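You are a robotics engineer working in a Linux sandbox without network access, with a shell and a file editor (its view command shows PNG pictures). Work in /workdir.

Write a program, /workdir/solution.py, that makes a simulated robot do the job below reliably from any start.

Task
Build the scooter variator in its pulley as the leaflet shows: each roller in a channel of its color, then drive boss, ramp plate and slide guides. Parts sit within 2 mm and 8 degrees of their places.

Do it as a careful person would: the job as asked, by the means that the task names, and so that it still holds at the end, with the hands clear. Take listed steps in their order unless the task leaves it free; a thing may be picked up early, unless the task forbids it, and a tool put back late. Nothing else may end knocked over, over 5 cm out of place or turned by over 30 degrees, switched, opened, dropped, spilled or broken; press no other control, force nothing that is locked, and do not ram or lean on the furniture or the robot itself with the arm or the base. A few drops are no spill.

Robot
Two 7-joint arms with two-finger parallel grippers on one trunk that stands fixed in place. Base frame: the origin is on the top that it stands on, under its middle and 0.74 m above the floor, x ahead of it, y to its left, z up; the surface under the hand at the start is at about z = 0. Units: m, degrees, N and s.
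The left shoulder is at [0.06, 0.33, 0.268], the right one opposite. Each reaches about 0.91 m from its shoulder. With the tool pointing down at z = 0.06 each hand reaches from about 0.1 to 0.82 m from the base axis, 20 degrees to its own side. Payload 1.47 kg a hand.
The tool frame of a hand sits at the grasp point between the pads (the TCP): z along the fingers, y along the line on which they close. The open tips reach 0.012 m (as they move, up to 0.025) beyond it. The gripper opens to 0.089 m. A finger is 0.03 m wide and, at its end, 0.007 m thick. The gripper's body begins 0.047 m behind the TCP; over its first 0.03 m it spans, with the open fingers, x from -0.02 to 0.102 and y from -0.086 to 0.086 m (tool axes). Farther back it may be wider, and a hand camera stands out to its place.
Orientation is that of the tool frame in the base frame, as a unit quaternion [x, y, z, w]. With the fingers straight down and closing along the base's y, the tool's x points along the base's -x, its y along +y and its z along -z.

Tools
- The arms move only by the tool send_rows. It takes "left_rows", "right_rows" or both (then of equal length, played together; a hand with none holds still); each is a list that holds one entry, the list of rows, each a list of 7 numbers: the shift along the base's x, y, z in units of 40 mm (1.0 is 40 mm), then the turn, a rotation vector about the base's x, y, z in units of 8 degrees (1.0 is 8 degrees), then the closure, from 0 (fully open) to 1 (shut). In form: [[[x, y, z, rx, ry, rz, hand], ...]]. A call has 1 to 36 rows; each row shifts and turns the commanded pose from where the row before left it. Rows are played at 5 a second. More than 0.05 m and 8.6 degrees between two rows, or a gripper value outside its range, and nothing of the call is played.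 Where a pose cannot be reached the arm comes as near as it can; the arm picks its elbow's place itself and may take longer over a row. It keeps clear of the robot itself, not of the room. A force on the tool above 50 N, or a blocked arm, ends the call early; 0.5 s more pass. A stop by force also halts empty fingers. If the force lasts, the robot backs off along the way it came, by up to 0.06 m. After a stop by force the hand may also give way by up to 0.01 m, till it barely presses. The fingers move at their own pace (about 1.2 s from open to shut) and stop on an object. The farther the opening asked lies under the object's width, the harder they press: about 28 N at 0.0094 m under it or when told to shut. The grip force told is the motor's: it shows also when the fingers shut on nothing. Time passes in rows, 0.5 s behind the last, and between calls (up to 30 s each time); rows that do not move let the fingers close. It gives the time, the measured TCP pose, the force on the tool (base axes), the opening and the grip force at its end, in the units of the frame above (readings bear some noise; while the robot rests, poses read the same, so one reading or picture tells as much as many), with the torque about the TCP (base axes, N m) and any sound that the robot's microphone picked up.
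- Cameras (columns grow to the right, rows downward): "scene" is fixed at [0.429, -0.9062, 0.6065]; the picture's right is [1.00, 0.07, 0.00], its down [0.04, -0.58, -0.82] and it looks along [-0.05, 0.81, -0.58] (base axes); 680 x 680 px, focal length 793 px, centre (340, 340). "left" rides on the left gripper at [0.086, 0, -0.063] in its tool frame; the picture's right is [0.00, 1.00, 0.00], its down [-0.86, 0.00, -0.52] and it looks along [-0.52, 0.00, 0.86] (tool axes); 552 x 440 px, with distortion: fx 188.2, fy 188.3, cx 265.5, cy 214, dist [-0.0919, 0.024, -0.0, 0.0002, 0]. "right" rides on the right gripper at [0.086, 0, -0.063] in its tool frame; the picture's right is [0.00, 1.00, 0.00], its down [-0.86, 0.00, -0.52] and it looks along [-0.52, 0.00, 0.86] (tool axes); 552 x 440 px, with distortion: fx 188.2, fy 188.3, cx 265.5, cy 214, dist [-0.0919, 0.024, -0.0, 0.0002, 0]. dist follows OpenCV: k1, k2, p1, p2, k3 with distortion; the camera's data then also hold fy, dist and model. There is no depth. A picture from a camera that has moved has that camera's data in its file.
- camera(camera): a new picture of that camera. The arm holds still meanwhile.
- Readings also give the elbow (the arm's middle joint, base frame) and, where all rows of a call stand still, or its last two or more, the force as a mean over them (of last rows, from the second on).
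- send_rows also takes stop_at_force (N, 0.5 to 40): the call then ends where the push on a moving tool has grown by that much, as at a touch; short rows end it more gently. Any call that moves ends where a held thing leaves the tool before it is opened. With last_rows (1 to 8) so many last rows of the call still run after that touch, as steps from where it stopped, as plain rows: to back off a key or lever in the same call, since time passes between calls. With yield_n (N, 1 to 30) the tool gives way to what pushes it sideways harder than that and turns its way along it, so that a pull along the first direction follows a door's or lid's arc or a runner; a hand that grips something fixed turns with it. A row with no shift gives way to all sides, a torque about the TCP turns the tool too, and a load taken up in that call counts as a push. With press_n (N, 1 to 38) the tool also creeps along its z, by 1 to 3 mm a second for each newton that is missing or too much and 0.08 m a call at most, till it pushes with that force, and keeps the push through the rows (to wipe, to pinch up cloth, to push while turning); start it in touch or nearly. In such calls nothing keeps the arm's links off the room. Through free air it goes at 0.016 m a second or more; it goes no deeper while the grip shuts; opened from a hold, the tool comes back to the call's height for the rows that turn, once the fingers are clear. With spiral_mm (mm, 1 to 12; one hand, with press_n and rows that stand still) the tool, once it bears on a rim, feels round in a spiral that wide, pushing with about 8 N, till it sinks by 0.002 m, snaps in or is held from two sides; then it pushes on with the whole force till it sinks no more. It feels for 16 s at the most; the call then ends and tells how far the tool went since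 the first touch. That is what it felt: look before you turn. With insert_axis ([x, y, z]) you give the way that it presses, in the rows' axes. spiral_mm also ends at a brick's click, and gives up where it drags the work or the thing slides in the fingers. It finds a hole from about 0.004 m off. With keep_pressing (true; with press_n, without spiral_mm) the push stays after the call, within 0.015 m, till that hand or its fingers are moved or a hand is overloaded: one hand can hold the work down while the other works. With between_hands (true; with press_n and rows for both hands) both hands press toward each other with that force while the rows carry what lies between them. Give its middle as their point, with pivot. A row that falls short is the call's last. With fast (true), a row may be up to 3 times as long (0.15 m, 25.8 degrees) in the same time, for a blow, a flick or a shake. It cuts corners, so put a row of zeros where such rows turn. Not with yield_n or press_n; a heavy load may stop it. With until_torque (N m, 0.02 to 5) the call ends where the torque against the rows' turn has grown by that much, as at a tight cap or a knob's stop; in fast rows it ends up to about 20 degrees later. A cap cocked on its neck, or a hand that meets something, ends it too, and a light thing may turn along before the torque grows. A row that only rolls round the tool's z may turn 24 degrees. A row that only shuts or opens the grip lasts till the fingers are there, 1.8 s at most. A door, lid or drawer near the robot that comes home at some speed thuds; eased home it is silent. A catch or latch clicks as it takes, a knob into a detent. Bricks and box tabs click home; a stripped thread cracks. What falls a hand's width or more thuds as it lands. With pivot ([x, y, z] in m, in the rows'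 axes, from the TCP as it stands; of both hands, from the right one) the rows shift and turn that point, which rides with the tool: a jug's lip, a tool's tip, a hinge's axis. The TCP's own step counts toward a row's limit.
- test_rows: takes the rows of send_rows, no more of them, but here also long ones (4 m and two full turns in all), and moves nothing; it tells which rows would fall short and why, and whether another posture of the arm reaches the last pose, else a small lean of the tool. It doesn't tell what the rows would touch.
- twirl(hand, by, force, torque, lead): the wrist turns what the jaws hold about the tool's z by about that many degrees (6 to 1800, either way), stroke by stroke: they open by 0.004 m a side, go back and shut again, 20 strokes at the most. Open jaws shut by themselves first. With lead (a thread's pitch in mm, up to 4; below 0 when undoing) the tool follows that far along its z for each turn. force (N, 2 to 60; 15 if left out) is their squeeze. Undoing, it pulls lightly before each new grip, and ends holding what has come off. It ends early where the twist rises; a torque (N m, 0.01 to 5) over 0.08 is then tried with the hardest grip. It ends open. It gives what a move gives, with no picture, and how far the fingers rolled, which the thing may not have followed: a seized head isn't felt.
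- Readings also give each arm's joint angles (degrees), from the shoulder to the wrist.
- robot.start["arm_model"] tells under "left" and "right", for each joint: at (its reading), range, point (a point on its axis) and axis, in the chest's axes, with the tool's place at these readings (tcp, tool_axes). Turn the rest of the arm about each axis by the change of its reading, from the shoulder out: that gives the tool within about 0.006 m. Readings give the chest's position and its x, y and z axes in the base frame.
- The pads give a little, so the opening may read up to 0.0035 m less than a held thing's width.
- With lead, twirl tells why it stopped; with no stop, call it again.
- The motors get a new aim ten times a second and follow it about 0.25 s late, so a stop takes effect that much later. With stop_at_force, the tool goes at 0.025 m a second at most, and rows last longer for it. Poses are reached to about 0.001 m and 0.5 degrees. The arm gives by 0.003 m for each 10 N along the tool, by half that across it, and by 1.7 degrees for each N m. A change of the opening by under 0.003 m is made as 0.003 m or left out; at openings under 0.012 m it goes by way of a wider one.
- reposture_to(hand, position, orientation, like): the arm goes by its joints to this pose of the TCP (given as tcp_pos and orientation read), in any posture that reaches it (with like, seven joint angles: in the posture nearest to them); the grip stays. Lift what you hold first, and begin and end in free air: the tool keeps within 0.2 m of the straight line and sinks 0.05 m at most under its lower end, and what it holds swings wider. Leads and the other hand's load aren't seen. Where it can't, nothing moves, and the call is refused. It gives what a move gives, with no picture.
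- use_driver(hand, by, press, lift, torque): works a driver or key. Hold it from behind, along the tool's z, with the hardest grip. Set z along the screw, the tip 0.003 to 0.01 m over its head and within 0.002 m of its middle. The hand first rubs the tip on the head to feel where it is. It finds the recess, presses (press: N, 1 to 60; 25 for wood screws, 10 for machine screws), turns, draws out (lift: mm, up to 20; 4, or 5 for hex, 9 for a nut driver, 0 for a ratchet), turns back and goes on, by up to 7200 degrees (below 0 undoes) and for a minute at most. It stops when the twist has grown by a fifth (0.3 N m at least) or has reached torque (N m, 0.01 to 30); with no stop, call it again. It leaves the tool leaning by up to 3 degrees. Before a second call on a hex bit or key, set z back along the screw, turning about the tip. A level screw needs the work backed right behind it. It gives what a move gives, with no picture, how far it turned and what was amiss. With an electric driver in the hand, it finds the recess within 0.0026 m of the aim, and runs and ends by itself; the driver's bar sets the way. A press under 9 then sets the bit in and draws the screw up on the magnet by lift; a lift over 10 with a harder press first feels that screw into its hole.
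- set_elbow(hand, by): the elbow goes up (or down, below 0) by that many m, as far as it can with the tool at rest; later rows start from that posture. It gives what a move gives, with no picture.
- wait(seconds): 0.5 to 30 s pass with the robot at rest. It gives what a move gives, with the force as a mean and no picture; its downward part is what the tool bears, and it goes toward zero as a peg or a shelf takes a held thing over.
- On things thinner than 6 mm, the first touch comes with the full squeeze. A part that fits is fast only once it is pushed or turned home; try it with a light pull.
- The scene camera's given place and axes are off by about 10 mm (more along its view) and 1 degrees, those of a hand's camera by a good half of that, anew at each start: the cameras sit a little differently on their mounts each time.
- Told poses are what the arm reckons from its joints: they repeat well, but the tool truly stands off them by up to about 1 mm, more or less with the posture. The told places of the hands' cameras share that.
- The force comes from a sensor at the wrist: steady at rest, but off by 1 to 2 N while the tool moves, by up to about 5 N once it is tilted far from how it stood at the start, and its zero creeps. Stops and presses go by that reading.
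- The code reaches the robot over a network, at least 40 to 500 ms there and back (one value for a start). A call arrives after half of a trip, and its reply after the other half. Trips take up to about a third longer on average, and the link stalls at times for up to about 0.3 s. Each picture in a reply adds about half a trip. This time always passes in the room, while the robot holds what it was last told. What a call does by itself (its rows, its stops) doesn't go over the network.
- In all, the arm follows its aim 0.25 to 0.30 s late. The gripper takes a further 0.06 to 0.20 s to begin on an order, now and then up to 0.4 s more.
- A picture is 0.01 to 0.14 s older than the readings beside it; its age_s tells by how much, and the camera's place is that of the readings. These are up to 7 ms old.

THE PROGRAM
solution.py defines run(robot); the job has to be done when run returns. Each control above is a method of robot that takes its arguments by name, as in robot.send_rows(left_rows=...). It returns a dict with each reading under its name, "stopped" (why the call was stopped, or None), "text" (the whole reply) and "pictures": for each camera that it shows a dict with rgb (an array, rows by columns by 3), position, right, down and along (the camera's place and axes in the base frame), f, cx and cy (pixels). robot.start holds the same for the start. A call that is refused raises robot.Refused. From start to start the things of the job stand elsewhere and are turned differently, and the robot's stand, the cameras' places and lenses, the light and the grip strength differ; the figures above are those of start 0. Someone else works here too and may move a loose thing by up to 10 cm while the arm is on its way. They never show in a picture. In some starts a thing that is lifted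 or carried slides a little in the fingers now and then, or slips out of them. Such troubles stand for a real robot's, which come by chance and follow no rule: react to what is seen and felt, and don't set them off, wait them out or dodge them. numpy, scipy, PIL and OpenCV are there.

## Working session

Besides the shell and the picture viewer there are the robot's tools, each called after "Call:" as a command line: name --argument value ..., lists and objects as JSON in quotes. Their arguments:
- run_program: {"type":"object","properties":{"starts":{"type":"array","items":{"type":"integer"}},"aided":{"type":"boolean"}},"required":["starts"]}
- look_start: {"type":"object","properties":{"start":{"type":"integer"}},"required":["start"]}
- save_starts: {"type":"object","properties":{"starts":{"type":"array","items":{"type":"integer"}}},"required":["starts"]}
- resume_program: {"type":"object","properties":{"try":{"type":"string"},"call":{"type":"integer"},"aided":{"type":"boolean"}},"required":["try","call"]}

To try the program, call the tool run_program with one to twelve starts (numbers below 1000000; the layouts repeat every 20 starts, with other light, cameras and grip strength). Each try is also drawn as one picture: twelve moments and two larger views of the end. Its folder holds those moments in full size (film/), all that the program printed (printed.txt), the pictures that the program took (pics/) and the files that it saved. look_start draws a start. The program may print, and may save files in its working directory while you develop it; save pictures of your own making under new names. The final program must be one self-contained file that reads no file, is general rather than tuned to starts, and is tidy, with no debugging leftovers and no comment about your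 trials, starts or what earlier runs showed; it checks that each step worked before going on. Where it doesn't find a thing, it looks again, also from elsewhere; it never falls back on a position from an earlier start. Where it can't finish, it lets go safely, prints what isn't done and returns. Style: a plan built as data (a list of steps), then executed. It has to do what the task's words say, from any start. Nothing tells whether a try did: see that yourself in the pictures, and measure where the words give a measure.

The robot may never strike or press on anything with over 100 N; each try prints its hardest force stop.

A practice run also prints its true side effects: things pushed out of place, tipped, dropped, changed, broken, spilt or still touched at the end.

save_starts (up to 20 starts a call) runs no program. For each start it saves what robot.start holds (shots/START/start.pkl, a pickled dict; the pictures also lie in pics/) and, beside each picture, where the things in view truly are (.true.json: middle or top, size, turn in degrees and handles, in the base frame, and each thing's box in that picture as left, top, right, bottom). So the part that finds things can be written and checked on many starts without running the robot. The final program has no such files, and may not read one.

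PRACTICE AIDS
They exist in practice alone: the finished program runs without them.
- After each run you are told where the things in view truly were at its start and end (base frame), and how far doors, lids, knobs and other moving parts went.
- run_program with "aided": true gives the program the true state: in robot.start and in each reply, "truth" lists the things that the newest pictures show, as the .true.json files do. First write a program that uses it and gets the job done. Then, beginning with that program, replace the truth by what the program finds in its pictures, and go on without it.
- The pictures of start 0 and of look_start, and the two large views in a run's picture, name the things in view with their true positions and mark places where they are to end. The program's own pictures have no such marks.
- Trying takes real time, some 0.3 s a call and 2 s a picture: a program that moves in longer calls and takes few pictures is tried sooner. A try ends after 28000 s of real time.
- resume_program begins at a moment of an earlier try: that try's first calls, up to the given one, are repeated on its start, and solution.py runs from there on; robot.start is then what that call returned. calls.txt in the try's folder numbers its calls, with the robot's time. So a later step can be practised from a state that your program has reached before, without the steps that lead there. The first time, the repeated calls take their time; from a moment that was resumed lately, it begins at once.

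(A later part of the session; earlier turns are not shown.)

```bash
cd /workdir; cat src/40_hand.py src/45_grips.py src/50_checks.py
```

```text
# ---------------------------------------------------------------- moving a hand
# A pose is (x, y, z, yaw, lean): the TCP, the heading in which the camera looks, and the
# tool's turn from upright about the line on which the fingers close.

DOWN = np.diag([-1.0, 1.0, -1.0])
FULL_OPENING, FINGER_HALF_WIDTH, CARRY_Z = 0.089, 0.015, 0.071
UPPER_ARM, FOREARM, WRIST_OFFSET, FLANGE = 0.298, 0.351, 0.076, 0.247
HAND_BALLS = np.array([
    (0, 0, -0.07, 0.028), (0, 0.035, -0.07, 0.028), (0, -0.035, -0.07, 0.028),
    (0, 0.02, -0.105, 0.04), (0, -0.02, -0.105, 0.04), (0, 0, -0.15, 0.046), (0, 0, -0.2, 0.048),
    (0, 0, -0.25, 0.052), (0.088, 0, -0.068, 0.024), (0.06, 0, -0.09, 0.014),
    (-0.042, 0.015, -0.09, 0.027), (-0.042, -0.015, -0.09, 0.027)])


def tool_axes(poses):
    return turn("z", poses[..., 3]) @ DOWN @ turn("y", poses[..., 4])


def tool_frame(pose):
    return frame(tool_axes(pose), pose[:3])


def pose_of(tool):
    yaw = bearing(tool[:3, 1]) - 90
    return np.r_[tool[:3, 3], wrap(yaw), np.degrees(np.arctan2(-tool[:3, 2] @ polar(1, yaw), -tool[2, 2]))]


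def raised(pose, by):
    return pose + [0, 0, by, 0, 0]


def hand_balls(opening):
    """Balls (x, y, z, radius) in the tool frame that together cover the hand."""
    pad, tip = opening / 2, finger_reach(opening)
    finger = [(x, pad + radius, tip - back, radius)
              for radius, back, count in ((0.0005, 0.0005, 2), (0.0035, 0.0035, 6), (0.0045, 0.011, 5),
                                          (0.007, 0.019, 3), (0.008, 0.032, 2))
              for x in np.linspace(-1, 1, count) * (FINGER_HALF_WIDTH - radius)] + [(0, pad + 0.018, tip - 0.055, 0.017)]
    return np.vstack([HAND_BALLS, finger, np.multiply(finger, [1, -1, 1, 1])])


def ball_centres(poses, balls):
    return poses[..., None, :3] + balls[:, :3] @ np.swapaxes(tool_axes(poses), -1, -2)


def in_steps(poses, step, degrees):
    """The way through the poses, from the first on, in steps no longer than these."""
    result = []
    for start, end in zip(poses, poses[1:]):
        change = np.r_[end[:3] - start[:3], wrap(end[3:] - start[3:])]
        count = int(np.ceil(max(norm(change[:3]) / step, norm(change[3:]) / degrees, 1)))
        result.append(start + change * np.arange(1, count + 1)[:, None] / count)
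    return np.vstack(result)


def arc(centre, start, end, past_back=False, least=0.0, most=np.inf):
    """Points from start to end that wind round the centre, within these radii between the ends."""
    offsets = np.array([start, end]) - centre
    first, sweep = bearing(offsets[0]), bearing(offsets[1]) - bearing(offsets[0])
    sweep -= past_back * np.copysign(360, sweep)
    share = np.linspace(0, 1, max(5, int(abs(sweep) / 25) + 2))
    radii = norm(offsets[0]) * (1 - share) + norm(offsets[1]) * share
    radii[1:-1] = radii[1:-1].clip(least, most)
    return centre + polar(radii, first + sweep * share)[:, :2]


class Hand:
    def __init__(self, robot, side):
        self.robot, self.side, self.shoulder = robot, side, SHOULDERS[side]
        self.mount, self.calibrated = np.zeros(6), False
        self.closure = 0.0
        self.load = None        # the Load between the fingers
        self.read(robot.start)

    def read(self, reply):
        orientation = Rotation.from_quat(reply[f"{self.side}_orientation"])
        self.tool = frame(orientation.as_matrix(), reply[f"{self.side}_tcp_pos"])
        self.pose = pose_of(self.tool)
        self.opening = reply[f"{self.side}_gripper_width"]
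        self.force = np.array(reply[f"{self.side}_wrist_force"])  # dbg
        if self.load and (self.opening < 0.006 or "left the tool" in (reply["stopped"] or "")):
            name, self.load = self.load.kind.name, None
            raise Dropped(f"the {name} slipped out of the fingers")

    def view_in(self, reply):
        return View(reply["pictures"][self.side], self.mount, self.tool, self.opening)

    def look(self):
        return self.view_in(self.robot.camera(camera=self.side))

    def rows(self, poses):
        axes = Rotation.from_matrix(np.concatenate([[self.tool[:3, :3]], tool_axes(poses)]))
        shifts = np.diff(np.vstack([self.pose[:3], poses[:, :3]]), axis=0) / 0.04
        turns = (axes[1:] * axes[:-1].inv()).as_rotvec(degrees=True) / 8
        return np.column_stack([shifts, turns, np.full(len(poses), self.closure)]).tolist()

    def send(self, rows, **options):
        """Plays the rows; returns why the robot stopped early, if it did."""
        for first in range(0, len(rows), 36):
            reply = self.robot.send_rows(**{f"{self.side}_rows": [rows[first:first + 36]]}, **options)
            self.read(reply)
            if reply["stopped"]:
                return reply["stopped"]

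    def still(self, count):
        return [[0.0] * 6 + [self.closure]] * count

    def move(self, *poses, step=0.035, rest=1, **options):
        step = step if self.load is None else min(step, 0.02)
        return self.send(self.rows(in_steps([self.pose, *poses], step, 8)) + self.still(rest), **options)

    def feel_to(self, pose, force):
        """Moves slowly to the pose; returns whether a touch stopped it."""
        return bool(self.move(pose, step=0.003, rest=0, stop_at_force=force))

    def home_in(self, pose):
        """Comes down on the pose in stages, each making up for what the last one missed."""
        for height in (0.006, 0.003, 0.0):
            self.move(raised(pose, height), step=0.015, rest=2)

    def set_opening(self, opening):
        self.closure = float(np.clip(1 - opening / FULL_OPENING, 0, 1))
        self.send(self.still(1))

    def reaches(self, poses):
        rows = self.rows(np.array(poses))
        return "every row is in reach" in self.robot.test_rows(**{f"{self.side}_rows": [rows]})["text"].lower()

    def roll(self, poses):
        """The wrist's last joint, roughly: 0 has the camera on the side away from the shoulder."""
        return wrap(poses[..., 3] - bearing(poses[..., :3] - self.shoulder) - 180)

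    def wrist(self, poses):
        """With the elbow up: the wrist's place from the shoulder, and the shoulder's from the tool's axis."""
        along = tool_axes(poses)[..., 2]
        inward = self.shoulder - (poses[..., :3] - FLANGE * along)
        aside = inward - (inward * along).sum(-1, keepdims=True) * along
        return WRIST_OFFSET * aside / norm(aside)[..., None] - inward, aside

    def elbow(self, poses):
        wrist, _ = self.wrist(poses)
        stretch = norm(wrist)
        opening = np.arccos(np.clip((UPPER_ARM ** 2 + stretch ** 2 - FOREARM ** 2) / (2 * UPPER_ARM * stretch), -1, 1))
        rise = np.arcsin(wrist[..., 2] / stretch) + opening
        return self.shoulder + polar(UPPER_ARM * np.cos(rise), bearing(wrist), UPPER_ARM * np.sin(rise))

    def slack(self, poses):
        """How far the poses are from the arm's limits: below 0 is out of reach, 1 is easy."""
        wrist, aside = self.wrist(poses)
        roll = np.degrees(np.arccos(np.clip(-(tool_axes(poses)[..., 0] * aside).sum(-1) / norm(aside), -1, 1)))
        return np.minimum.reduce([(norm(wrist) - 0.135) / 0.04, (0.642 - norm(wrist)) / 0.04, (156 - roll) / 40,
                                  (norm(aside) - 0.12) / 0.04, np.ones_like(roll)])

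    def balls(self):
        balls = hand_balls(FULL_OPENING * (1 - self.closure) if self.load is None else self.opening)
        return balls if self.load is None else np.vstack([balls, self.load.balls()])

    def aloft(self, pose, z=CARRY_Z):
        """The pose, raised till all of the hand and its load is above z."""
        balls = self.balls()
        return raised(pose, max(0.0, z - (ball_centres(pose, balls)[:, 2] - balls[:, 3]).min()))

    def ways(self, start, goal, gate=None):
        """Ways that lead up, across and down to the goal: round the shoulder, or straight.

        With a gate (centre, radius), the first ones stay outside that circle for as long as they can."""
        for height in (CARRY_Z, 0.15, 0.29):
            ends = np.array([self.aloft(start, height), self.aloft(goal, height)])
            tracks = [arc(self.shoulder[:2], *ends[:, :2], least=0.23), np.linspace(*ends[:, :2], 5),
                      arc(self.shoulder[:2], *ends[:, :2], least=0.23, most=0.28)]
            if gate and height == CARRY_Z:
                centre, radius = gate
                entry = centre + polar(radius, bearing(goal[:2] - centre))[:2]
                rounds = [arc(centre, start[:2], entry, past_back, radius) for past_back in (False, True)]
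                tracks = [np.vstack([track, goal[:2]]) for track in sorted(rounds, key=len)] + tracks
            ends[:, 3] = self.roll(ends)
            for track in tracks:
                lengths = np.r_[0, np.cumsum(norm(np.diff(track, axis=0)) + 1e-6)]
                way = ends[0] + (ends[1] - ends[0]) * lengths[:, None] / lengths[-1]
                way[:, :2] = track
                way[:, 3] += bearing(way[:, :3] - self.shoulder) + 180
                yield np.vstack([way, goal])


# ---------------------------------------------------------------- holding a part

@dataclass(frozen=True)
class Pinch:
    """A place where the pads can hold a part, in the part's frame."""
    width: float
    face: np.ndarray            # points midway between the two faces that the pads press on
    depth: float                # how far the finger tips go beyond the middle of these
    line: tuple = None          # along which the fingers close; None is any line across the part's z
    collar: tuple = ()          # (radius, z) of rings that stand out beside the pads
    headings: tuple = tuple(range(0, 360, 30))      # from which it is taken if it stands and has no line
    cost: float = 0.0


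def on_axis(low, high):
    return lattice([0], [0], np.linspace(low, high, 6)) * MM


# The first pinch of each shape is the one with which it is seated; those askew get it out of a tight spot.
ASKEW = (-68, -45, -22, 22, 45, 68)
PINCHES = {
    "roller": [Pinch(0.015, ring(0.0085, 0, 24), 0.0, (0, 0, 1)),
               Pinch(0.020, on_axis(-6, 6), 0.003),
               *(Pinch(0.024, on_axis(-4, 4), 0.003, turn("y", askew) @ UP, cost=2) for askew in ASKEW)],
    "boss": [Pinch(0.020, on_axis(38, 47), 0.0065, collar=((0.016, 0.034),)),
             Pinch(0.026, on_axis(4, 24), 0.004, collar=((0.016, 0.034),)),
             Pinch(0.032, on_axis(32.5, 34), 0.006)],
    "plate": [Pinch(0.032, on_axis(12, 17), 0.004, collar=((0.021, 0.009), (0.028, 0.009)),
                    headings=tuple(lattice([0, 120, 240], [0, -25, 25]).sum(1)))],
    "guide": [Pinch(0.017, lattice([-5, 0, 5], [0], [7, 10, 13]) * MM, 0.0035, (0, 1, 0)),
              Pinch(0.015, lattice([0], [-6, 0, 6], [7, 10, 13]) * MM, 0.0035, (1, 0, 0)),
              Pinch(0.015, lattice([-3, 1, 5], [-3.5, 3.5], [7.5]) * MM, 0.002, (0, 0, 1)),
              *(Pinch(0.022, on_axis(6, 12), 0.003, polar(1, askew), cost=2) for askew in ASKEW)],
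}
LEANS = (-22, -12, 0, 12, 24, 36, 50)


@dataclass
class Load:
    kind: Kind
    where: np.ndarray   # the part's frame in the tool frame

    @property
    def points(self):
        return carry(self.where, corners(self.kind.solids))

    def balls(self):
        return np.column_stack([self.points[::3], np.full(len(self.points[::3]), 0.001)])

    def pose_for(self, where):
        return pose_of(where @ np.linalg.inv(self.where))


@dataclass
class Grasp:
    pose: np.ndarray
    width: float
    opening: float


def load_of(kind, tool, where):
    """What a tool holds that has closed on a part. The pads centre it and square it up."""
    held = np.linalg.inv(tool) @ where
    if kind.shape == "roller" and abs(held[1, 2]) > 0.9:
        held[:3, :3], held[1, 3] = DOWN @ LYING, 0.0
    elif where[2, 2] > 0.998 and abs(tool[2, 2]) > 0.999 and kind.shape != "roller":
        yaw = bearing(where[:3, 0]) - pose_of(tool)[3]
        held[:3, :3], held[1, 3] = DOWN @ turn("z", 90 * round(yaw / 90) if kind is GUIDE else yaw), 0.0
    return Load(kind, held)


def tilt_of(kind, rise):
    """How far a part is from the attitude in which it is seated, from the rise of its own z."""
    angle = np.degrees(np.arccos(np.clip(rise, -1, 1)))
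    return abs(angle - 90) if kind.shape == "roller" else angle


def pinch_poses(kind, pinch, where, direct):
    """The poses that put the pads on a pinch, and how well each holds it.

    The direct ones hold the part so that it can go straight into the pulley."""
    if pinch.line is None:
        upright = abs(where[2, 2]) > 0.96
        yaws = bearing(where[:3, 0 if upright else 2]) + np.array(pinch.headings if upright else (0, 180))
    else:
        line = where[:3, :3] @ pinch.line
        yaws = bearing(line) + np.array([90, -90] if abs(line[2]) < 0.45 else [])
    if not direct:
        choices = LEANS, span(0.01, 0.005), span(0.005, 0.0025)
    elif kind.shape == "roller":
        choices = LEANS[:-1], span(0.008, 0.004), [0, -0.002, -0.004]
    else:
        choices = [0], [0], [0]
    yaw, lean, aside, deeper = lattice(yaws, *choices).T
    reach, poses = finger_reach(pinch.width), np.column_stack([np.zeros((len(yaw), 3)), yaw, lean])
    axes = tool_axes(poses)
    offsets = np.column_stack([aside, 0 * aside, pinch.depth + deeper - reach])
    poses[:, :3] = carry(where, pinch.face.mean(0)) + np.einsum("nij,nj->ni", axes, offsets)

    def in_tool(points):
        return np.moveaxis((carry(where, points) - poses[:, None, :3]) @ axes, -1, 0)

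    x, _, z = in_tool(pinch.face)
    cover = ((abs(x) < FINGER_HALF_WIDTH - 0.0015) & (z < reach - 0.0018)).mean(1)
    for radius, height in pinch.collar:
        x, y, z = in_tool(ring(radius, height, 36))
        cover[((abs(x) < FINGER_HALF_WIDTH + 0.001) & (z < reach + 0.001) & (abs(y) > pinch.width / 2)).any(1)] = 0
    return poses[cover > 0.15], (2 * np.sqrt(cover) - 40 * abs(aside) - pinch.cost)[cover > 0.15]


# ---------------------------------------------------------------- the seats

@dataclass(frozen=True)
class Seat:
    origin: tuple       # where the part's frame comes, for a seat at angle 0 in the pulley's frame
    turns: tuple        # its axes there, all alike by its symmetry
    entry: float        # the height above that from which it can touch the pulley
    force: float        # with which it is felt into place
    leeway: float       # how far above its place it may be let go


SEATS = {
    "roller": Seat((0.038, 0, 0.045), tuple(turn("z", flip) @ turn("y", lean) @ LYING
                                            for flip in (0, 180) for lean in (0, 12, -12)), 0.008, 4, 0.005),
    "boss": Seat((0, 0, 0.016), tuple(turn("z", range(0, 360, 30))), 0.033, 12, 0.018),
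    "plate": Seat((0, 0, 0.0455), tuple(turn("z", FINS)), 0.017, 6, 0.0025),
    "guide": Seat((GUIDE_RADIUS, 0, 0.0487), (np.eye(3),), 0.014, 5, 0.0025),
}


# ---------------------------------------------------------------- checking the work
# seat is a frame on the pulley's axis, at the mat's height, with x towards the part's place.

PLATE_TOP, GUIDE_TOP = 0.054, 0.0637
SEATED_RADIUS = {"roller": 0.030, "guide": GUIDE_RADIUS}
# For a part on the pulley: the height at which it shows, its least width, how far out it is
# looked for, and the height for its frame.
LUMPS = {"roller": (0.041, 0.0135, 0.062, 0.0415), "plate": (0.056, 0.04, 0.1, 0.047), "guide": (0.060, 0.0125, 0.056, 0.0515)}


def share(view, material, points):
    """How much of these points, as far as they are seen, shows the material."""
    values = view.shows(material, points)
    return np.nansum(values) / max(np.isfinite(values).sum(), 1)


def covered(view, spot):
    return share(view, "gold", carry(pulley_frame(spot), ring(0.036, PLATE_TOP, 36))) > 0.6


def roller_sits(view, seat, kind):
    """Whether a roller lies at the foot of this channel, and between its walls."""
    angle, across = lattice(np.radians([-48, -25, 0, 25]), [-0.005, 0, 0.005]).T
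    top = carry(seat, np.column_stack([0.030 + 0.01 * np.sin(angle), across, 0.036 + 0.01 * np.cos(angle)]))
    walls = carry(seat, lattice([0.026, 0.030, 0.034], [-0.0105, 0.0105], [0.040]))
    shares = [share(view, kind.material, points) for points in (top[:3], top[3:], walls)]
    if not (shares[0] < 0.2 or (shares[0] > 0.8 and shares[1] > 0.7 and shares[2] < 0.15)): print("    roller?", np.round(shares, 2))  # dbg
    return shares[0] > 0.3 and shares[1] > 0.58 and shares[2] < 0.3


def boss_sits(view, seat):
    """Whether the boss's bright end, with its dark hole, shows over the bore."""
    hole, end = (np.median(view.sample(view.colours[..., 1], carry(seat, ring(radius, 0.066, 16))))
                 for radius in (0.003, 0.0078))
    if 0.7 < end / (2 * hole + 0.35) < 1.5: print("    boss?", hole, end)  # dbg
    return end > 2 * hole + 0.35


def plate_sits(view, spot):
    """Whether the plate's three notches lie round the fins."""
    plate, agreeing = fit_plate(view, pulley_frame(spot) @ frame(SEATS["plate"].turns[0], SEATS["plate"].origin))
    offsets = np.array(list(notch_offsets(spot, plate).values()))
    print("    plate sits", agreeing, (offsets * 1000).round(2).tolist())  # dbg
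    return agreeing >= 35 and abs(offsets).max() < 0.002


def notch_taken(view, seat):
    """Whether something hides the plate on both sides of this notch."""
    return share(view, "gold", carry(seat, lattice(GUIDE_RADIUS + span(0.004, 0.002), [-0.007, 0.007], [PLATE_TOP]))) < 0.4


def guide_misses(view, seat):
    """How far a guide's top edges show from their places, where the plate is behind them."""
    rows = [((GUIDE_RADIUS + x, side * 0.0085, GUIDE_TOP), (0, -side, 0), (1, 0, 0))
            for side in (-1, 1) for x in (-0.005, -0.0035, -0.002)]
    edges = Edges.repeated(rows, [0])
    eye = carry(np.linalg.inv(seat), view.position)
    shows, pixels, _ = edges.find(view, seat, 5)
    found = carry(np.linalg.inv(seat), view.at_height(pixels, seat[2, 3] + GUIDE_TOP))
    misses = np.where(shows, ((found - edges.points) * edges.outward).sum(1), 0.01)
    return np.median(misses[((eye - edges.points) * edges.outward).sum(1) > 0].reshape(-1, 3), axis=1)


def lumps(view, kind, spot):
    """The frames in which parts of this kind seem to lie on the pulley."""
    z, width, radius, origin = LUMPS[kind.shape]
    mask, cell = view.looks[kind.material] * view.clear, 0.0005
    ticks = span(radius, cell)
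    cells = carry(pulley_frame(spot), lattice(ticks, ticks, [z])).reshape(len(ticks), -1, 3)
    plan = np.uint8((view.sample(mask, cells) > 0.5) & (norm(cells[..., :2] - spot[:2]) < radius))
    plan = cv2.morphologyEx(plan, cv2.MORPH_CLOSE, np.ones((9, 9) if kind is GUIDE else (1, 1)))
    cv2.drawContours(plan, cv2.findContours(plan, cv2.RETR_EXTERNAL, cv2.CHAIN_APPROX_NONE)[0], -1, 1, -1)
    disc = cv2.getStructuringElement(cv2.MORPH_ELLIPSE, (int(width / cell) | 1,) * 2)
    count, labels = cv2.connectedComponents(cv2.morphologyEx(plan, cv2.MORPH_OPEN, disc))
    for k in range(1, count):
        centre = cells[labels == k, :2].mean(0)
        offsets = (cells[(cv2.dilate(np.uint8(labels == k), np.ones((9, 9))) & plan) > 0, :2] - centre) @ [1, 1j]
        heading = np.angle(-(offsets ** 4).sum(), True) / 4 if kind is GUIDE else np.angle((offsets ** 2).sum(), True) / 2
        if 0.018 < norm(centre - spot[:2]) < radius - 0.005 or kind is PLATE:
            yield frame(turn("z", heading) @ ATTITUDES[kind.shape][0][0], [*centre, origin])
```

```bash
cd /workdir; cat src/24_pulley.py src/30_room.py src/32_parts.py
```

```text
# ---------------------------------------------------------------- the pulley

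RIM_Z, HUB_Z, FIN_Z = 45.0 * MM, 46.0 * MM, 60.0 * MM
CHANNELS = {"red": (0, 120, 240), "yellow": (60, 180, 300)}
FINS, GUIDE_RADIUS = (30, 150, 270), 46.0 * MM


@dataclass
class Edges:
    """Points at which a warm colour ends, with the ways out of that colour and along its edge."""
    points: np.ndarray
    outward: np.ndarray
    along: np.ndarray

    @classmethod
    def repeated(cls, rows, angles):
        return cls(*(np.vstack([np.array(vectors, float) @ t.T for t in turn("z", angles)]) for vectors in zip(*rows)))

    def find(self, view, where, reach):
        """Where they show, near their expected places: (whether each does, pixels, normals)."""
        points = carry(where, self.points)
        pixels = view.project(points)
        along, outward = (view.project(carry(where, self.points + 1e-4 * way)) - pixels
                          for way in (self.along, self.outward))
        normals = along[:, ::-1] * [1, -1] / norm(along)[:, None].clip(1e-9)
        normals *= np.sign((normals * outward).sum(1))[:, None]
        offsets = span(reach + 0.75, 0.25)
        line = pixels[:, None] + normals[:, None] * offsets[:, None]
        warmth = view.colours[..., 0] - view.colours[..., 2]
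        profile = map_coordinates(warmth, [line[..., 1], line[..., 0]], order=3, prefilter=False)
        fall, offsets = profile[:, :-4] - profile[:, 4:], offsets[2:-2]
        peak = fall[:, 1:-1].argmax(1) + 1
        before, top, after = (fall[np.arange(len(peak)), peak + k] for k in (-1, 0, 1))
        found = offsets[peak] + 0.125 * (before - after) / np.minimum(before - 2 * top + after, -1e-9)
        shows = (top >= np.maximum(before, after)) & (top > 0.05) & (view.sample(view.clear, points) > 0)
        return shows, pixels + normals * found[:, None], normals


def mark_edges(inner, outer, half_width, count):
    """The edges of a colour mark that runs from one (radius, z) to another."""
    inner, outer = (np.array([r, 0, z]) * MM for r, z in (inner, outer))
    radial, across = (outer - inner) / norm(outer - inner), np.array([0, 1.0, 0])
    for side in (-1, 1):
        for t in np.linspace(0.25, 0.75, count):
            yield inner + t * (outer - inner) + side * half_width * MM * across, side * across, radial
        for t in (-0.55, 0, 0.55):
            yield (outer if side > 0 else inner) + t * half_width * MM * across, side * radial, across


def plate_edges():
    """The edges of the plate's flat top in and between its notches."""
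    radial, across = np.eye(3)[:2]
    for side in (-1, 1):
        for r in np.linspace(41.5, 51, 7):
            yield np.array([r, side * NOTCH_HALF_WIDTH, 9]) * MM, -side * across, radial
        for y in (1, 2.3, 3.6):
            yield np.array([NOTCH_END, side * y, 9]) * MM, radial, across
        for angle in side * np.array([8.5, 12.5]), 60 + side * np.array([2.5, 7.5]):
            yield from zip(polar(52.5, angle, 9) * MM, polar(1, angle), polar(1, angle + 90))


MARKS = Edges.repeated([*mark_edges((56.9, 45.0), (60.0, 45.0), 6.05, 2),
                        *mark_edges((36.3, 28.2), (54.2, 34.5), 5.9, 4)], range(0, 360, 60))
PLATE_EDGES = Edges.repeated(list(plate_edges()), (0, 120, 240))


def pulley_frame(spot):
    """spot is (x, y, yaw of a red channel, height offset)."""
    return frame(turn("z", spot[2]), [spot[0], spot[1], spot[3]])


def hidden_in_pulley(eye, points):
    """Which points the pulley's own rim, hub or walls hide from the eye (in its frame)."""
    ways = (eye - points) / norm(eye - points)[:, None]
    path = points[:, None] + ways[:, None] * np.arange(0.004, 0.04, 0.001)[:, None]
    radius, z = norm(path[..., :2]), path[..., 2]
    aside = abs(radius * np.sin(np.radians(wrap(bearing(path), 60))))
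    walls = (abs(aside - 0.0095) < 0.002) & (z < 0.0345 + 0.13 * radius) & (radius < 0.06)
    return (walls | ((z < HUB_Z) & ((radius < 0.021) | (abs(radius - 0.058) < 0.003)))).any(1)


def fit_pulley(views, spots, mount=None, rim_only=False):
    """Refines the pulley's spot, starting from one guess for each view.

    With a mount, that is refined too and set on the views. Returns (spot, mount, the number
    of edges per view that agree)."""
    spot, calibrating = np.mean(spots, 0), mount is not None
    scale = np.array([MM, MM, 1, MM] + [MM, MM, MM, 1, 1, 1] * calibrating)
    origin = np.r_[spot[:3], 0, np.zeros(6 * calibrating)]
    leeway = np.array([50, 50, 50, 0.01 if calibrating else 1.0] + [10, 10, 10, 2, 2, 2] * calibrating)
    values = (np.r_[spot, mount if calibrating else []] - origin) / scale
    on_rim = MARKS.points[:, 2] > RIM_Z - MM

    def errors(values):
        now = origin + values * scale
        points = carry(pulley_frame(now[:4]), MARKS.points)
        result = []
        for view, (shows, pixels, normals) in zip(views, edges):
            if calibrating:
                view.set_mount(now[4:])
            result.append(((view.project(points) - pixels) * normals).sum(1)[shows])
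        return np.concatenate(result + [0.3 * values / leeway])

    for reach in (2.5, 1.5, 1.25):
        edges = [MARKS.find(view, pulley_frame(guess), reach) for view, guess in zip(views, spots)]
        for view, guess, (shows, _, _) in zip(views, spots, edges):
            eye = carry(np.linalg.inv(pulley_frame(guess)), view.position)
            shows &= on_rim if rim_only else on_rim | ~hidden_in_pulley(eye, MARKS.points)
        values = least_squares(errors, values, loss="soft_l1", f_scale=0.15).x
        agreeing = (abs(errors(values)[:-len(values)]) < 0.5).sum() / len(views)
        now = origin + values * scale
        spots = [now[:4]] * len(views)
    return now[:4], now[4:], agreeing


def fit_plate(view, where):
    """Refines the frame of a level plate by its notches. Returns it and how many edges agree."""
    eye = carry(np.linalg.inv(where), view.position)
    wall_shows = ((eye - PLATE_EDGES.points) * PLATE_EDGES.outward).sum(1) > 0
    edges = replace(PLATE_EDGES, points=PLATE_EDGES.points - 0.0025 * UP * wall_shows[:, None])

    def moved(values):
        return where @ frame(turn("z", values[2]), [values[0] * MM, values[1] * MM, 0])

    def errors(values):
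        misses = ((view.project(carry(moved(values), edges.points)) - pixels) * normals).sum(1)
        return np.r_[misses[shows], values / 30]

    fits = []
    for yaw in (0, -5, 5):
        values = np.array([0.0, 0.0, yaw])
        for reach in (5, 2.5, 1.5):
            shows, pixels, normals = edges.find(view, moved(values), reach)
            values = least_squares(errors, values, loss="soft_l1", f_scale=0.2).x
        fits.append((moved(values), (abs(errors(values)[:-3]) < 0.6).sum()))
    return max(fits, key=lambda fit: fit[1])


def notch_offsets(spot, plate):
    """For each fin, how far the plate's notch lies from its place there: (outward, sideways)."""
    notches = carry(np.linalg.inv(pulley_frame(spot)) @ plate, polar(GUIDE_RADIUS, (0, 120, 240)))
    offsets = {fin: (notches @ turn("z", fin))[:, :2] - [GUIDE_RADIUS, 0] for fin in FINS}
    return {fin: min(three, key=norm) for fin, three in offsets.items()}


def marks_pattern(rim_only=False):
    pattern = []
    for colour, angles in CHANNELS.items():
        turns = [turn("z", angle).T for angle in angles]
        rim = np.vstack([polar(58.4 * MM, [-3.5, 0, 3.5], RIM_Z) @ t for t in turns])
        floor = np.array([(r, y, 0.0155 + 0.35 * r) for r, y in lattice([0.039, 0.045, 0.051], [-0.004, 0.004])])
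        material = "gold" if colour == "yellow" else colour
        pattern.append((rim, material, 1))
        if not rim_only:
            pattern.append((np.vstack([floor @ t for t in turns]), material, 1))
    return pattern


def spot_pulley(views, spots):
    """The pulley's rough place among the spots, by its round look."""
    pattern = [(ring(0.005, 0.04, 5), "dark", 1), (ring(0.045, 0.032, 24), "red", 3),
               (ring(0.045, 0.032, 24), "gold", 1), (ring(0.028, 0.035, 12), "grey", 1),
               (ring(0.05, 0.04, 16), "mat", -1), (ring(0.073, 0.008, 16), "dark", 1),
               (ring(0.11, 0.0, 16), "mat", 1), (ring(0.028, 0.035, 12), "gold", -2)]
    return best_match(views, pattern, spots)


def match_marks(view, centre, reach, yaws, rim_only=False, heights=(0.0,)):
    """The spot near centre at which the colour marks fit the view best, and how well."""
    found = []
    for height in heights:
        pattern = [(points + height * UP, *rest) for points, *rest in marks_pattern(rim_only)]
        spots = lattice(span(reach, 0.002), span(reach, 0.002), yaws) + [*centre[:2], 0]
        spot, _ = best_match([view], pattern, spots)
        spots = spot + lattice(span(0.002, 0.0005), span(0.002, 0.0005), span(3, 0.75))
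        spot, score = best_match([view], pattern, spots)
        found.append((np.r_[spot, height], score / len(pattern)))
    return max(found, key=lambda option: option[1])


# ---------------------------------------------------------------- the room

LEAFLET_HALF_WIDTH, LEAFLET_HALF_DEPTH, LEAFLET_HEIGHT, LEAFLET_LEAN = 0.21, 0.0965, 0.265, 0.60


def leaflet_face(across, heights):
    across, z = lattice(across, heights).T
    return np.column_stack([across, z * LEAFLET_LEAN - LEAFLET_HALF_DEPTH, z])


def find_leaflet(views):
    """The leaflet's spot (x, y, yaw) and how well it fits."""
    def pattern(gap):
        across, heights = span(0.2, 0.04), np.linspace(0.03, 0.23, 4)
        inner, outer = LEAFLET_HALF_WIDTH - gap, LEAFLET_HALF_WIDTH + gap
        front = leaflet_face(across, [0]) - [0, gap, 0]
        return [(leaflet_face(across, [gap]), "paper", 1), (front, "mat", 1),
                (leaflet_face([-inner, inner], heights), "paper", 1),
                (leaflet_face([-outer, outer], heights), "paper", -1),
                (leaflet_face(across[::2], [LEAFLET_HEIGHT - gap]), "paper", 0.5),
                (leaflet_face(across[::2], [LEAFLET_HEIGHT + gap]), "paper", -0.5)]

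    spots = lattice(np.arange(0.3, 0.85, 0.025), span(0.6, 0.025), np.arange(-180, 1, 7.5))
    spot, score = best_match(views, pattern(0.02), spots)
    for gap, step in ((0.012, 0.008), (0.007, 0.003)):
        near = lattice(span(4 * step, step), span(4 * step, step), span(800 * step, 200 * step))
        spot, score = best_match(views, pattern(gap), spot + near)
    return spot, score


def mat_points(view):
    """Points on the outline of the bare mat, as far as the view shows it clearly."""
    mat = cv2.morphologyEx((view.looks["mat"] > 0.5).astype(np.uint8), cv2.MORPH_OPEN, np.ones((9, 9)))
    count, labels, stats, _ = cv2.connectedComponentsWithStats(mat)
    if count < 2:
        return np.zeros((0, 2))
    rows, columns = np.nonzero((labels == 1 + stats[1:, cv2.CC_STAT_AREA].argmax())[::3, ::3])
    points = view.at_height(np.column_stack([columns, rows]) * 3, 0.0)
    return points[norm(points - view.position) < 2.6 * view.position[2], :2]


SHOULDERS = {"left": np.array([0.06, 0.33, 0.268]), "right": np.array([0.06, -0.33, 0.268])}
ROBOT_POSTS = [(0.06, 0.33, 0.062, 0.33), (0.06, -0.33, 0.062, 0.33), (0.0, 0.0, 0.05, 0.12)]
CLUTTER_DEPTH, CLUTTER_HEIGHT, LEAFLET_MARGIN = 0.17, 0.21, 0.015


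class Room:
    """What the hands keep clear of. Behind the leaflet, all beyond the mat seen so far is wall."""

    def __init__(self, leaflet):
        self.from_leaflet = frame(turn("z", leaflet[2]), [*leaflet[:2], 0])
        self.backward = polar(1, leaflet[2] + 90 + span(9, 3))
        feet = carry(self.from_leaflet, lattice([-LEAFLET_HALF_WIDTH, LEAFLET_HALF_WIDTH], [LEAFLET_HALF_DEPTH], [0]))
        self.depths = (feet @ self.backward.T).max(0)

    def note_mat(self, view):
        self.depths = np.maximum(self.depths, (mat_points(view) @ self.backward[:, :2].T).max(0, initial=-1))

    def wall_gap(self, points):
        return (self.depths - points @ self.backward.T).min(-1)

    def leaflet_gap(self, points):
        across, back, z = np.moveaxis(carry(np.linalg.inv(self.from_leaflet), points), -1, 0)
        face = (z * LEAFLET_LEAN - LEAFLET_HALF_DEPTH - back) / np.hypot(1, LEAFLET_LEAN)
        gaps = np.stack([abs(across) - LEAFLET_HALF_WIDTH, face, z - LEAFLET_HEIGHT], -1)
        return np.where(gaps.max(-1) > 0, norm(gaps.clip(0)), gaps.max(-1))

    def gap(self, points, posts=(), leaflet_margin=LEAFLET_MARGIN):
        """The room to spare round each point. posts are upright cylinders: (x, y, radius, top)."""
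        wall, z = self.wall_gap(points), points[..., 2]
        posts = np.array([*ROBOT_POSTS, *posts])
        beside = norm(points[..., None, :2] - posts[:, :2]) - posts[:, 2]
        return np.minimum.reduce([z, wall - 0.03, np.maximum(wall - CLUTTER_DEPTH, z - CLUTTER_HEIGHT),
                                  self.leaflet_gap(points) - leaflet_margin,
                                  np.maximum(beside, z[..., None] - posts[:, 3]).min(-1)])


# ---------------------------------------------------------------- finding the parts

@dataclass(frozen=True)
class Kind:
    name: str
    shape: str
    material: str
    size: tuple         # least and greatest square root of the area that it covers in a picture
    middle: float       # the height at which it shows where it waits
    radius: float
    top: float

    @property
    def solids(self):
        return SHAPES[self.shape]

    def paint(self, view):
        """The image in which it stands out best."""
        if self is YELLOW:
            return (view.looks["yellow"] + view.looks["gold"]) / 2
        return view.tints if self.shape in ("boss", "guide") else view.looks[self.material]


RED = Kind("red roller", "roller", "red", (0.009, 0.029), 0.020, 0.0115, 0.030)
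YELLOW = Kind("yellow roller", "roller", "yellow", (0.011, 0.028), 0.020, 0.0115, 0.030)
BOSS = Kind("drive boss", "boss", "steel", (0.018, 0.048), 0.033, 0.016, 0.050)
PLATE = Kind("ramp plate", "plate", "gold", (0.045, 0.115), 0.009, 0.053, 0.019)
GUIDE = Kind("slide guide", "guide", "dark", (0.011, 0.031), 0.007, 0.011, 0.015)
KINDS = (PLATE, BOSS, RED, YELLOW, GUIDE)
DOUBTFUL = 1.5

LYING, REST_Z, REST_BARS_Z = turn("x", -90), 0.010, 0.014
# How each shape can come to rest, the usual way first: (axes, headings that look different).
ATTITUDES = {
    "roller": [(LYING, range(0, 180, 20)), (np.eye(3), [0])],
    "boss": [(np.eye(3), [0]), (turn("x", -84.7), range(0, 360, 20)), (turn("x", 180), [0])],
    "plate": [(np.eye(3), range(0, 120, 10))],
    "guide": [(turn(axis, angle), range(0, 360, 20))
              for axis, angle in (("x", 0), ("x", 180), ("x", 90), ("x", -90), ("y", 90), ("y", -90))],
}


@dataclass(eq=False)
class Part:
    kind: Kind
    position: np.ndarray
    doubt: float                # grows with the camera's distance and with an odd look
    where: np.ndarray = None    # its frame, once it has been examined
    astray: bool = False        # it lies on the pulley, out of its seat
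    clutter: list = field(default_factory=list)
    refused: list = field(default_factory=list)     # the (hand, direct) ways that have failed on it
    tried: list = field(default_factory=list)       # and the headings from which they did

    @property
    def post(self):
        return (*self.position[:2], self.kind.radius, self.kind.top)


def filled(mask):
    """The mask, with each of its patches filled out to a convex one."""
    outlines = cv2.findContours(mask, cv2.RETR_EXTERNAL, cv2.CHAIN_APPROX_SIMPLE)[0]
    result = mask.copy()
    for outline in outlines:
        cv2.fillConvexPoly(result, cv2.convexHull(outline), 1)
    return result


def blobs(view, kind):
    """The patches in a view that have the colour and size of this kind of part.

    But for the rollers on their rest, a patch is doubtful unless it stands alone on the mat."""
    looks, square = view.looks, np.ones((3, 3))
    things = cv2.morphologyEx(np.uint8((looks["mat"] < 0.5) | ~view.clear), cv2.MORPH_CLOSE, square)
    _, thing_at, thing_stats, _ = cv2.connectedComponentsWithStats(things)
    mask, red = (cv2.morphologyEx(np.uint8((looks[name] > least) & view.clear), cv2.MORPH_CLOSE, square)
                 for name, least in ((kind.material, 0.5), ("red", 0.2)))
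    if kind.shape == "roller":      # a red roller's brass core belongs to it
        mask = filled(red) if kind is RED else filled(mask) & ~filled(red)
    _, labels, stats, middles = cv2.connectedComponentsWithStats(mask)
    for k in np.flatnonzero(stats[1:, cv2.CC_STAT_AREA] >= 12) + 1:
        left, top, width, height, area = stats[k]
        ray, right, down = view.rays(middles[k] + [[0, 0], [1, 0], [0, 1]])
        position = view.at_height(middles[k], kind.middle)
        distance = norm(position - view.position)
        size = distance * np.sqrt(area * norm(np.cross(right - ray, down - ray)))
        if ray[2] > -0.4 or not kind.size[0] < size < kind.size[1] or (kind is BOSS and looks["grey"][labels == k].mean() < 0.1):
            continue
        around = position * [1, 1, 0] + ring(kind.radius + 0.016, 0.0, 16)
        own, mat = (np.nan_to_num(view.sample(looks[name], around)).mean()
                    for name in ("gold" if kind is YELLOW else kind.material, "mat"))
        whole = min(left, top, view.size[0] - left - width) > 0
        alone = whole and area > 0.6 * thing_stats[thing_at[labels == k].max(), cv2.CC_STAT_AREA]
        if kind.shape == "roller" and own < 0.35:
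            yield Part(kind, position, distance + 0.3 * (not whole))
        elif own < 0.4 and mat > 0.4:
            yield Part(kind, position, distance + (1 - mat) + DOUBTFUL * (not alone))


def gone(view, part):
    """Whether the view shows that the part is no longer where it was."""
    offset = part.position - view.position
    if norm(offset) > part.doubt + 0.3:
        return False
    if part.kind.shape == "roller" and norm(offset[:2]) < 0.7 * abs(offset[2]):
        return (view.shows(part.kind.material, part.position + np.vstack([ring(r, 0, 8) for r in (0.005, 0.009)])) < 0.3).all()
    return (view.shows("mat", part.position + ring(0.55 * part.kind.radius, 0, 6)) > 0.8).all()


def crossing(views, points):
    """The point nearest to the lines of sight through these points, and how far they miss it."""
    ways = [(point - view.position) / norm(point - view.position) for view, point in zip(views, points)]
    across = [np.eye(3) - np.outer(way, way) for way in ways]
    point = np.linalg.solve(sum(across), sum(a @ view.position for a, view in zip(across, views)))
    return point, max(norm(a @ (point - view.position)) for a, view in zip(across, views))


def misfit_of(views, kind, where):
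    compared = [Window(view, kind.paint(view), kind.solids, where, 7).compare(where, 1.3) for view in views]
    rest, whole = (sum((result[k] ** 2 + 1e-4).sum() + 1e-9 for result in compared) for k in (1, 2))
    return rest / whole


def refit(views, kind, where, tilting=False):
    freedoms = [shift([1, 0, 0]), shift([0, 1, 0]), shift(UP, 0.003)]
    turns = [np.eye(3)[k] for k in range(3)] if tilting else [UP]
    if kind.shape in ("roller", "boss"):
        turns = list(where[:3, :2].T) if tilting else turns[:int(abs(where[2, 2]) < 0.99)]
    return fit_shape(views, kind.paint, kind.solids, where, freedoms + [spin(axis) for axis in turns])


def rested(kind, where):
    """The frame, moved down or up onto the mat or the rollers' rest if it is near one of them."""
    lowest = carry(where, corners(kind.solids))[:, 2].min()
    gap = min((lowest - z for z in ((0.0, REST_Z) if kind.shape == "roller" else (0.0,))), key=abs)
    return frame(origin=-gap * UP) @ where if gap < 0.004 else where


def identify(views, kind, centre):
    """The frame in which the part's shape fits the views best; the first looks down on it."""
    points, pixel = corners(kind.solids), views[0].project(centre)
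    guesses = []
    for rank, (axes, headings) in enumerate(ATTITUDES[kind.shape]):
        turned = points @ axes.T
        middle, lowest = (turned.min(0) + turned.max(0)) / 2, turned[:, 2].min()
        resting = middle[2] - lowest
        for z, heading in lattice([resting] + [centre[2]] * int(centre[2] > resting + 0.004), headings):
            where = frame(turn("z", heading), views[0].at_height(pixel, z)) @ frame(axes, -middle)
            guesses.append((misfit_of(views, kind, where), rank, where))
    guesses.sort(key=lambda guess: guess[0])
    usual = [guess for guess in guesses if guess[1] == 0][:3]
    fits = [(refit(views, kind, where), rank) for _, rank, where in usual + [g for g in guesses[:8] if g[1]]]
    print("    hypotheses", [(rank, round(float(fit.misfit), 3)) for fit, rank in fits])  # dbg
    level = min(fits, key=lambda pair: pair[0].misfit * (1.15 if pair[1] else 1))[0]
    tilted = refit(views, kind, level.where, tilting=True)
    tilt = np.degrees(np.arccos(np.clip(tilted.where[2, :3] @ level.where[2, :3], -1, 1)))
    print("    tilted", round(tilt, 1), round(float(tilted.misfit), 3))  # dbg
    return tilted if tilt > 7 and tilted.misfit < 0.8 * level.misfit else level


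def clutter_round(views, kind, where):
    """Low posts for whatever lies or stands right next to a part."""
    points = carry(where, corners(kind.solids))
    cells = lattice(span(0.04, 0.004), span(0.04, 0.004), [0.008]) + points.mean(0) * [1, 1, 0]
    outline = cv2.convexHull(np.float32(views[0].project(points)))
    beside = [cv2.pointPolygonTest(outline, tuple(pixel), True) < -4 for pixel in views[0].project(cells)]
    taken = np.all([view.sample(view.looks["mat"], cells) < 0.3 for view in views], 0)
    return [(x, y, 0.002, 0.012) for x, y, _ in cells[taken & beside]]
```

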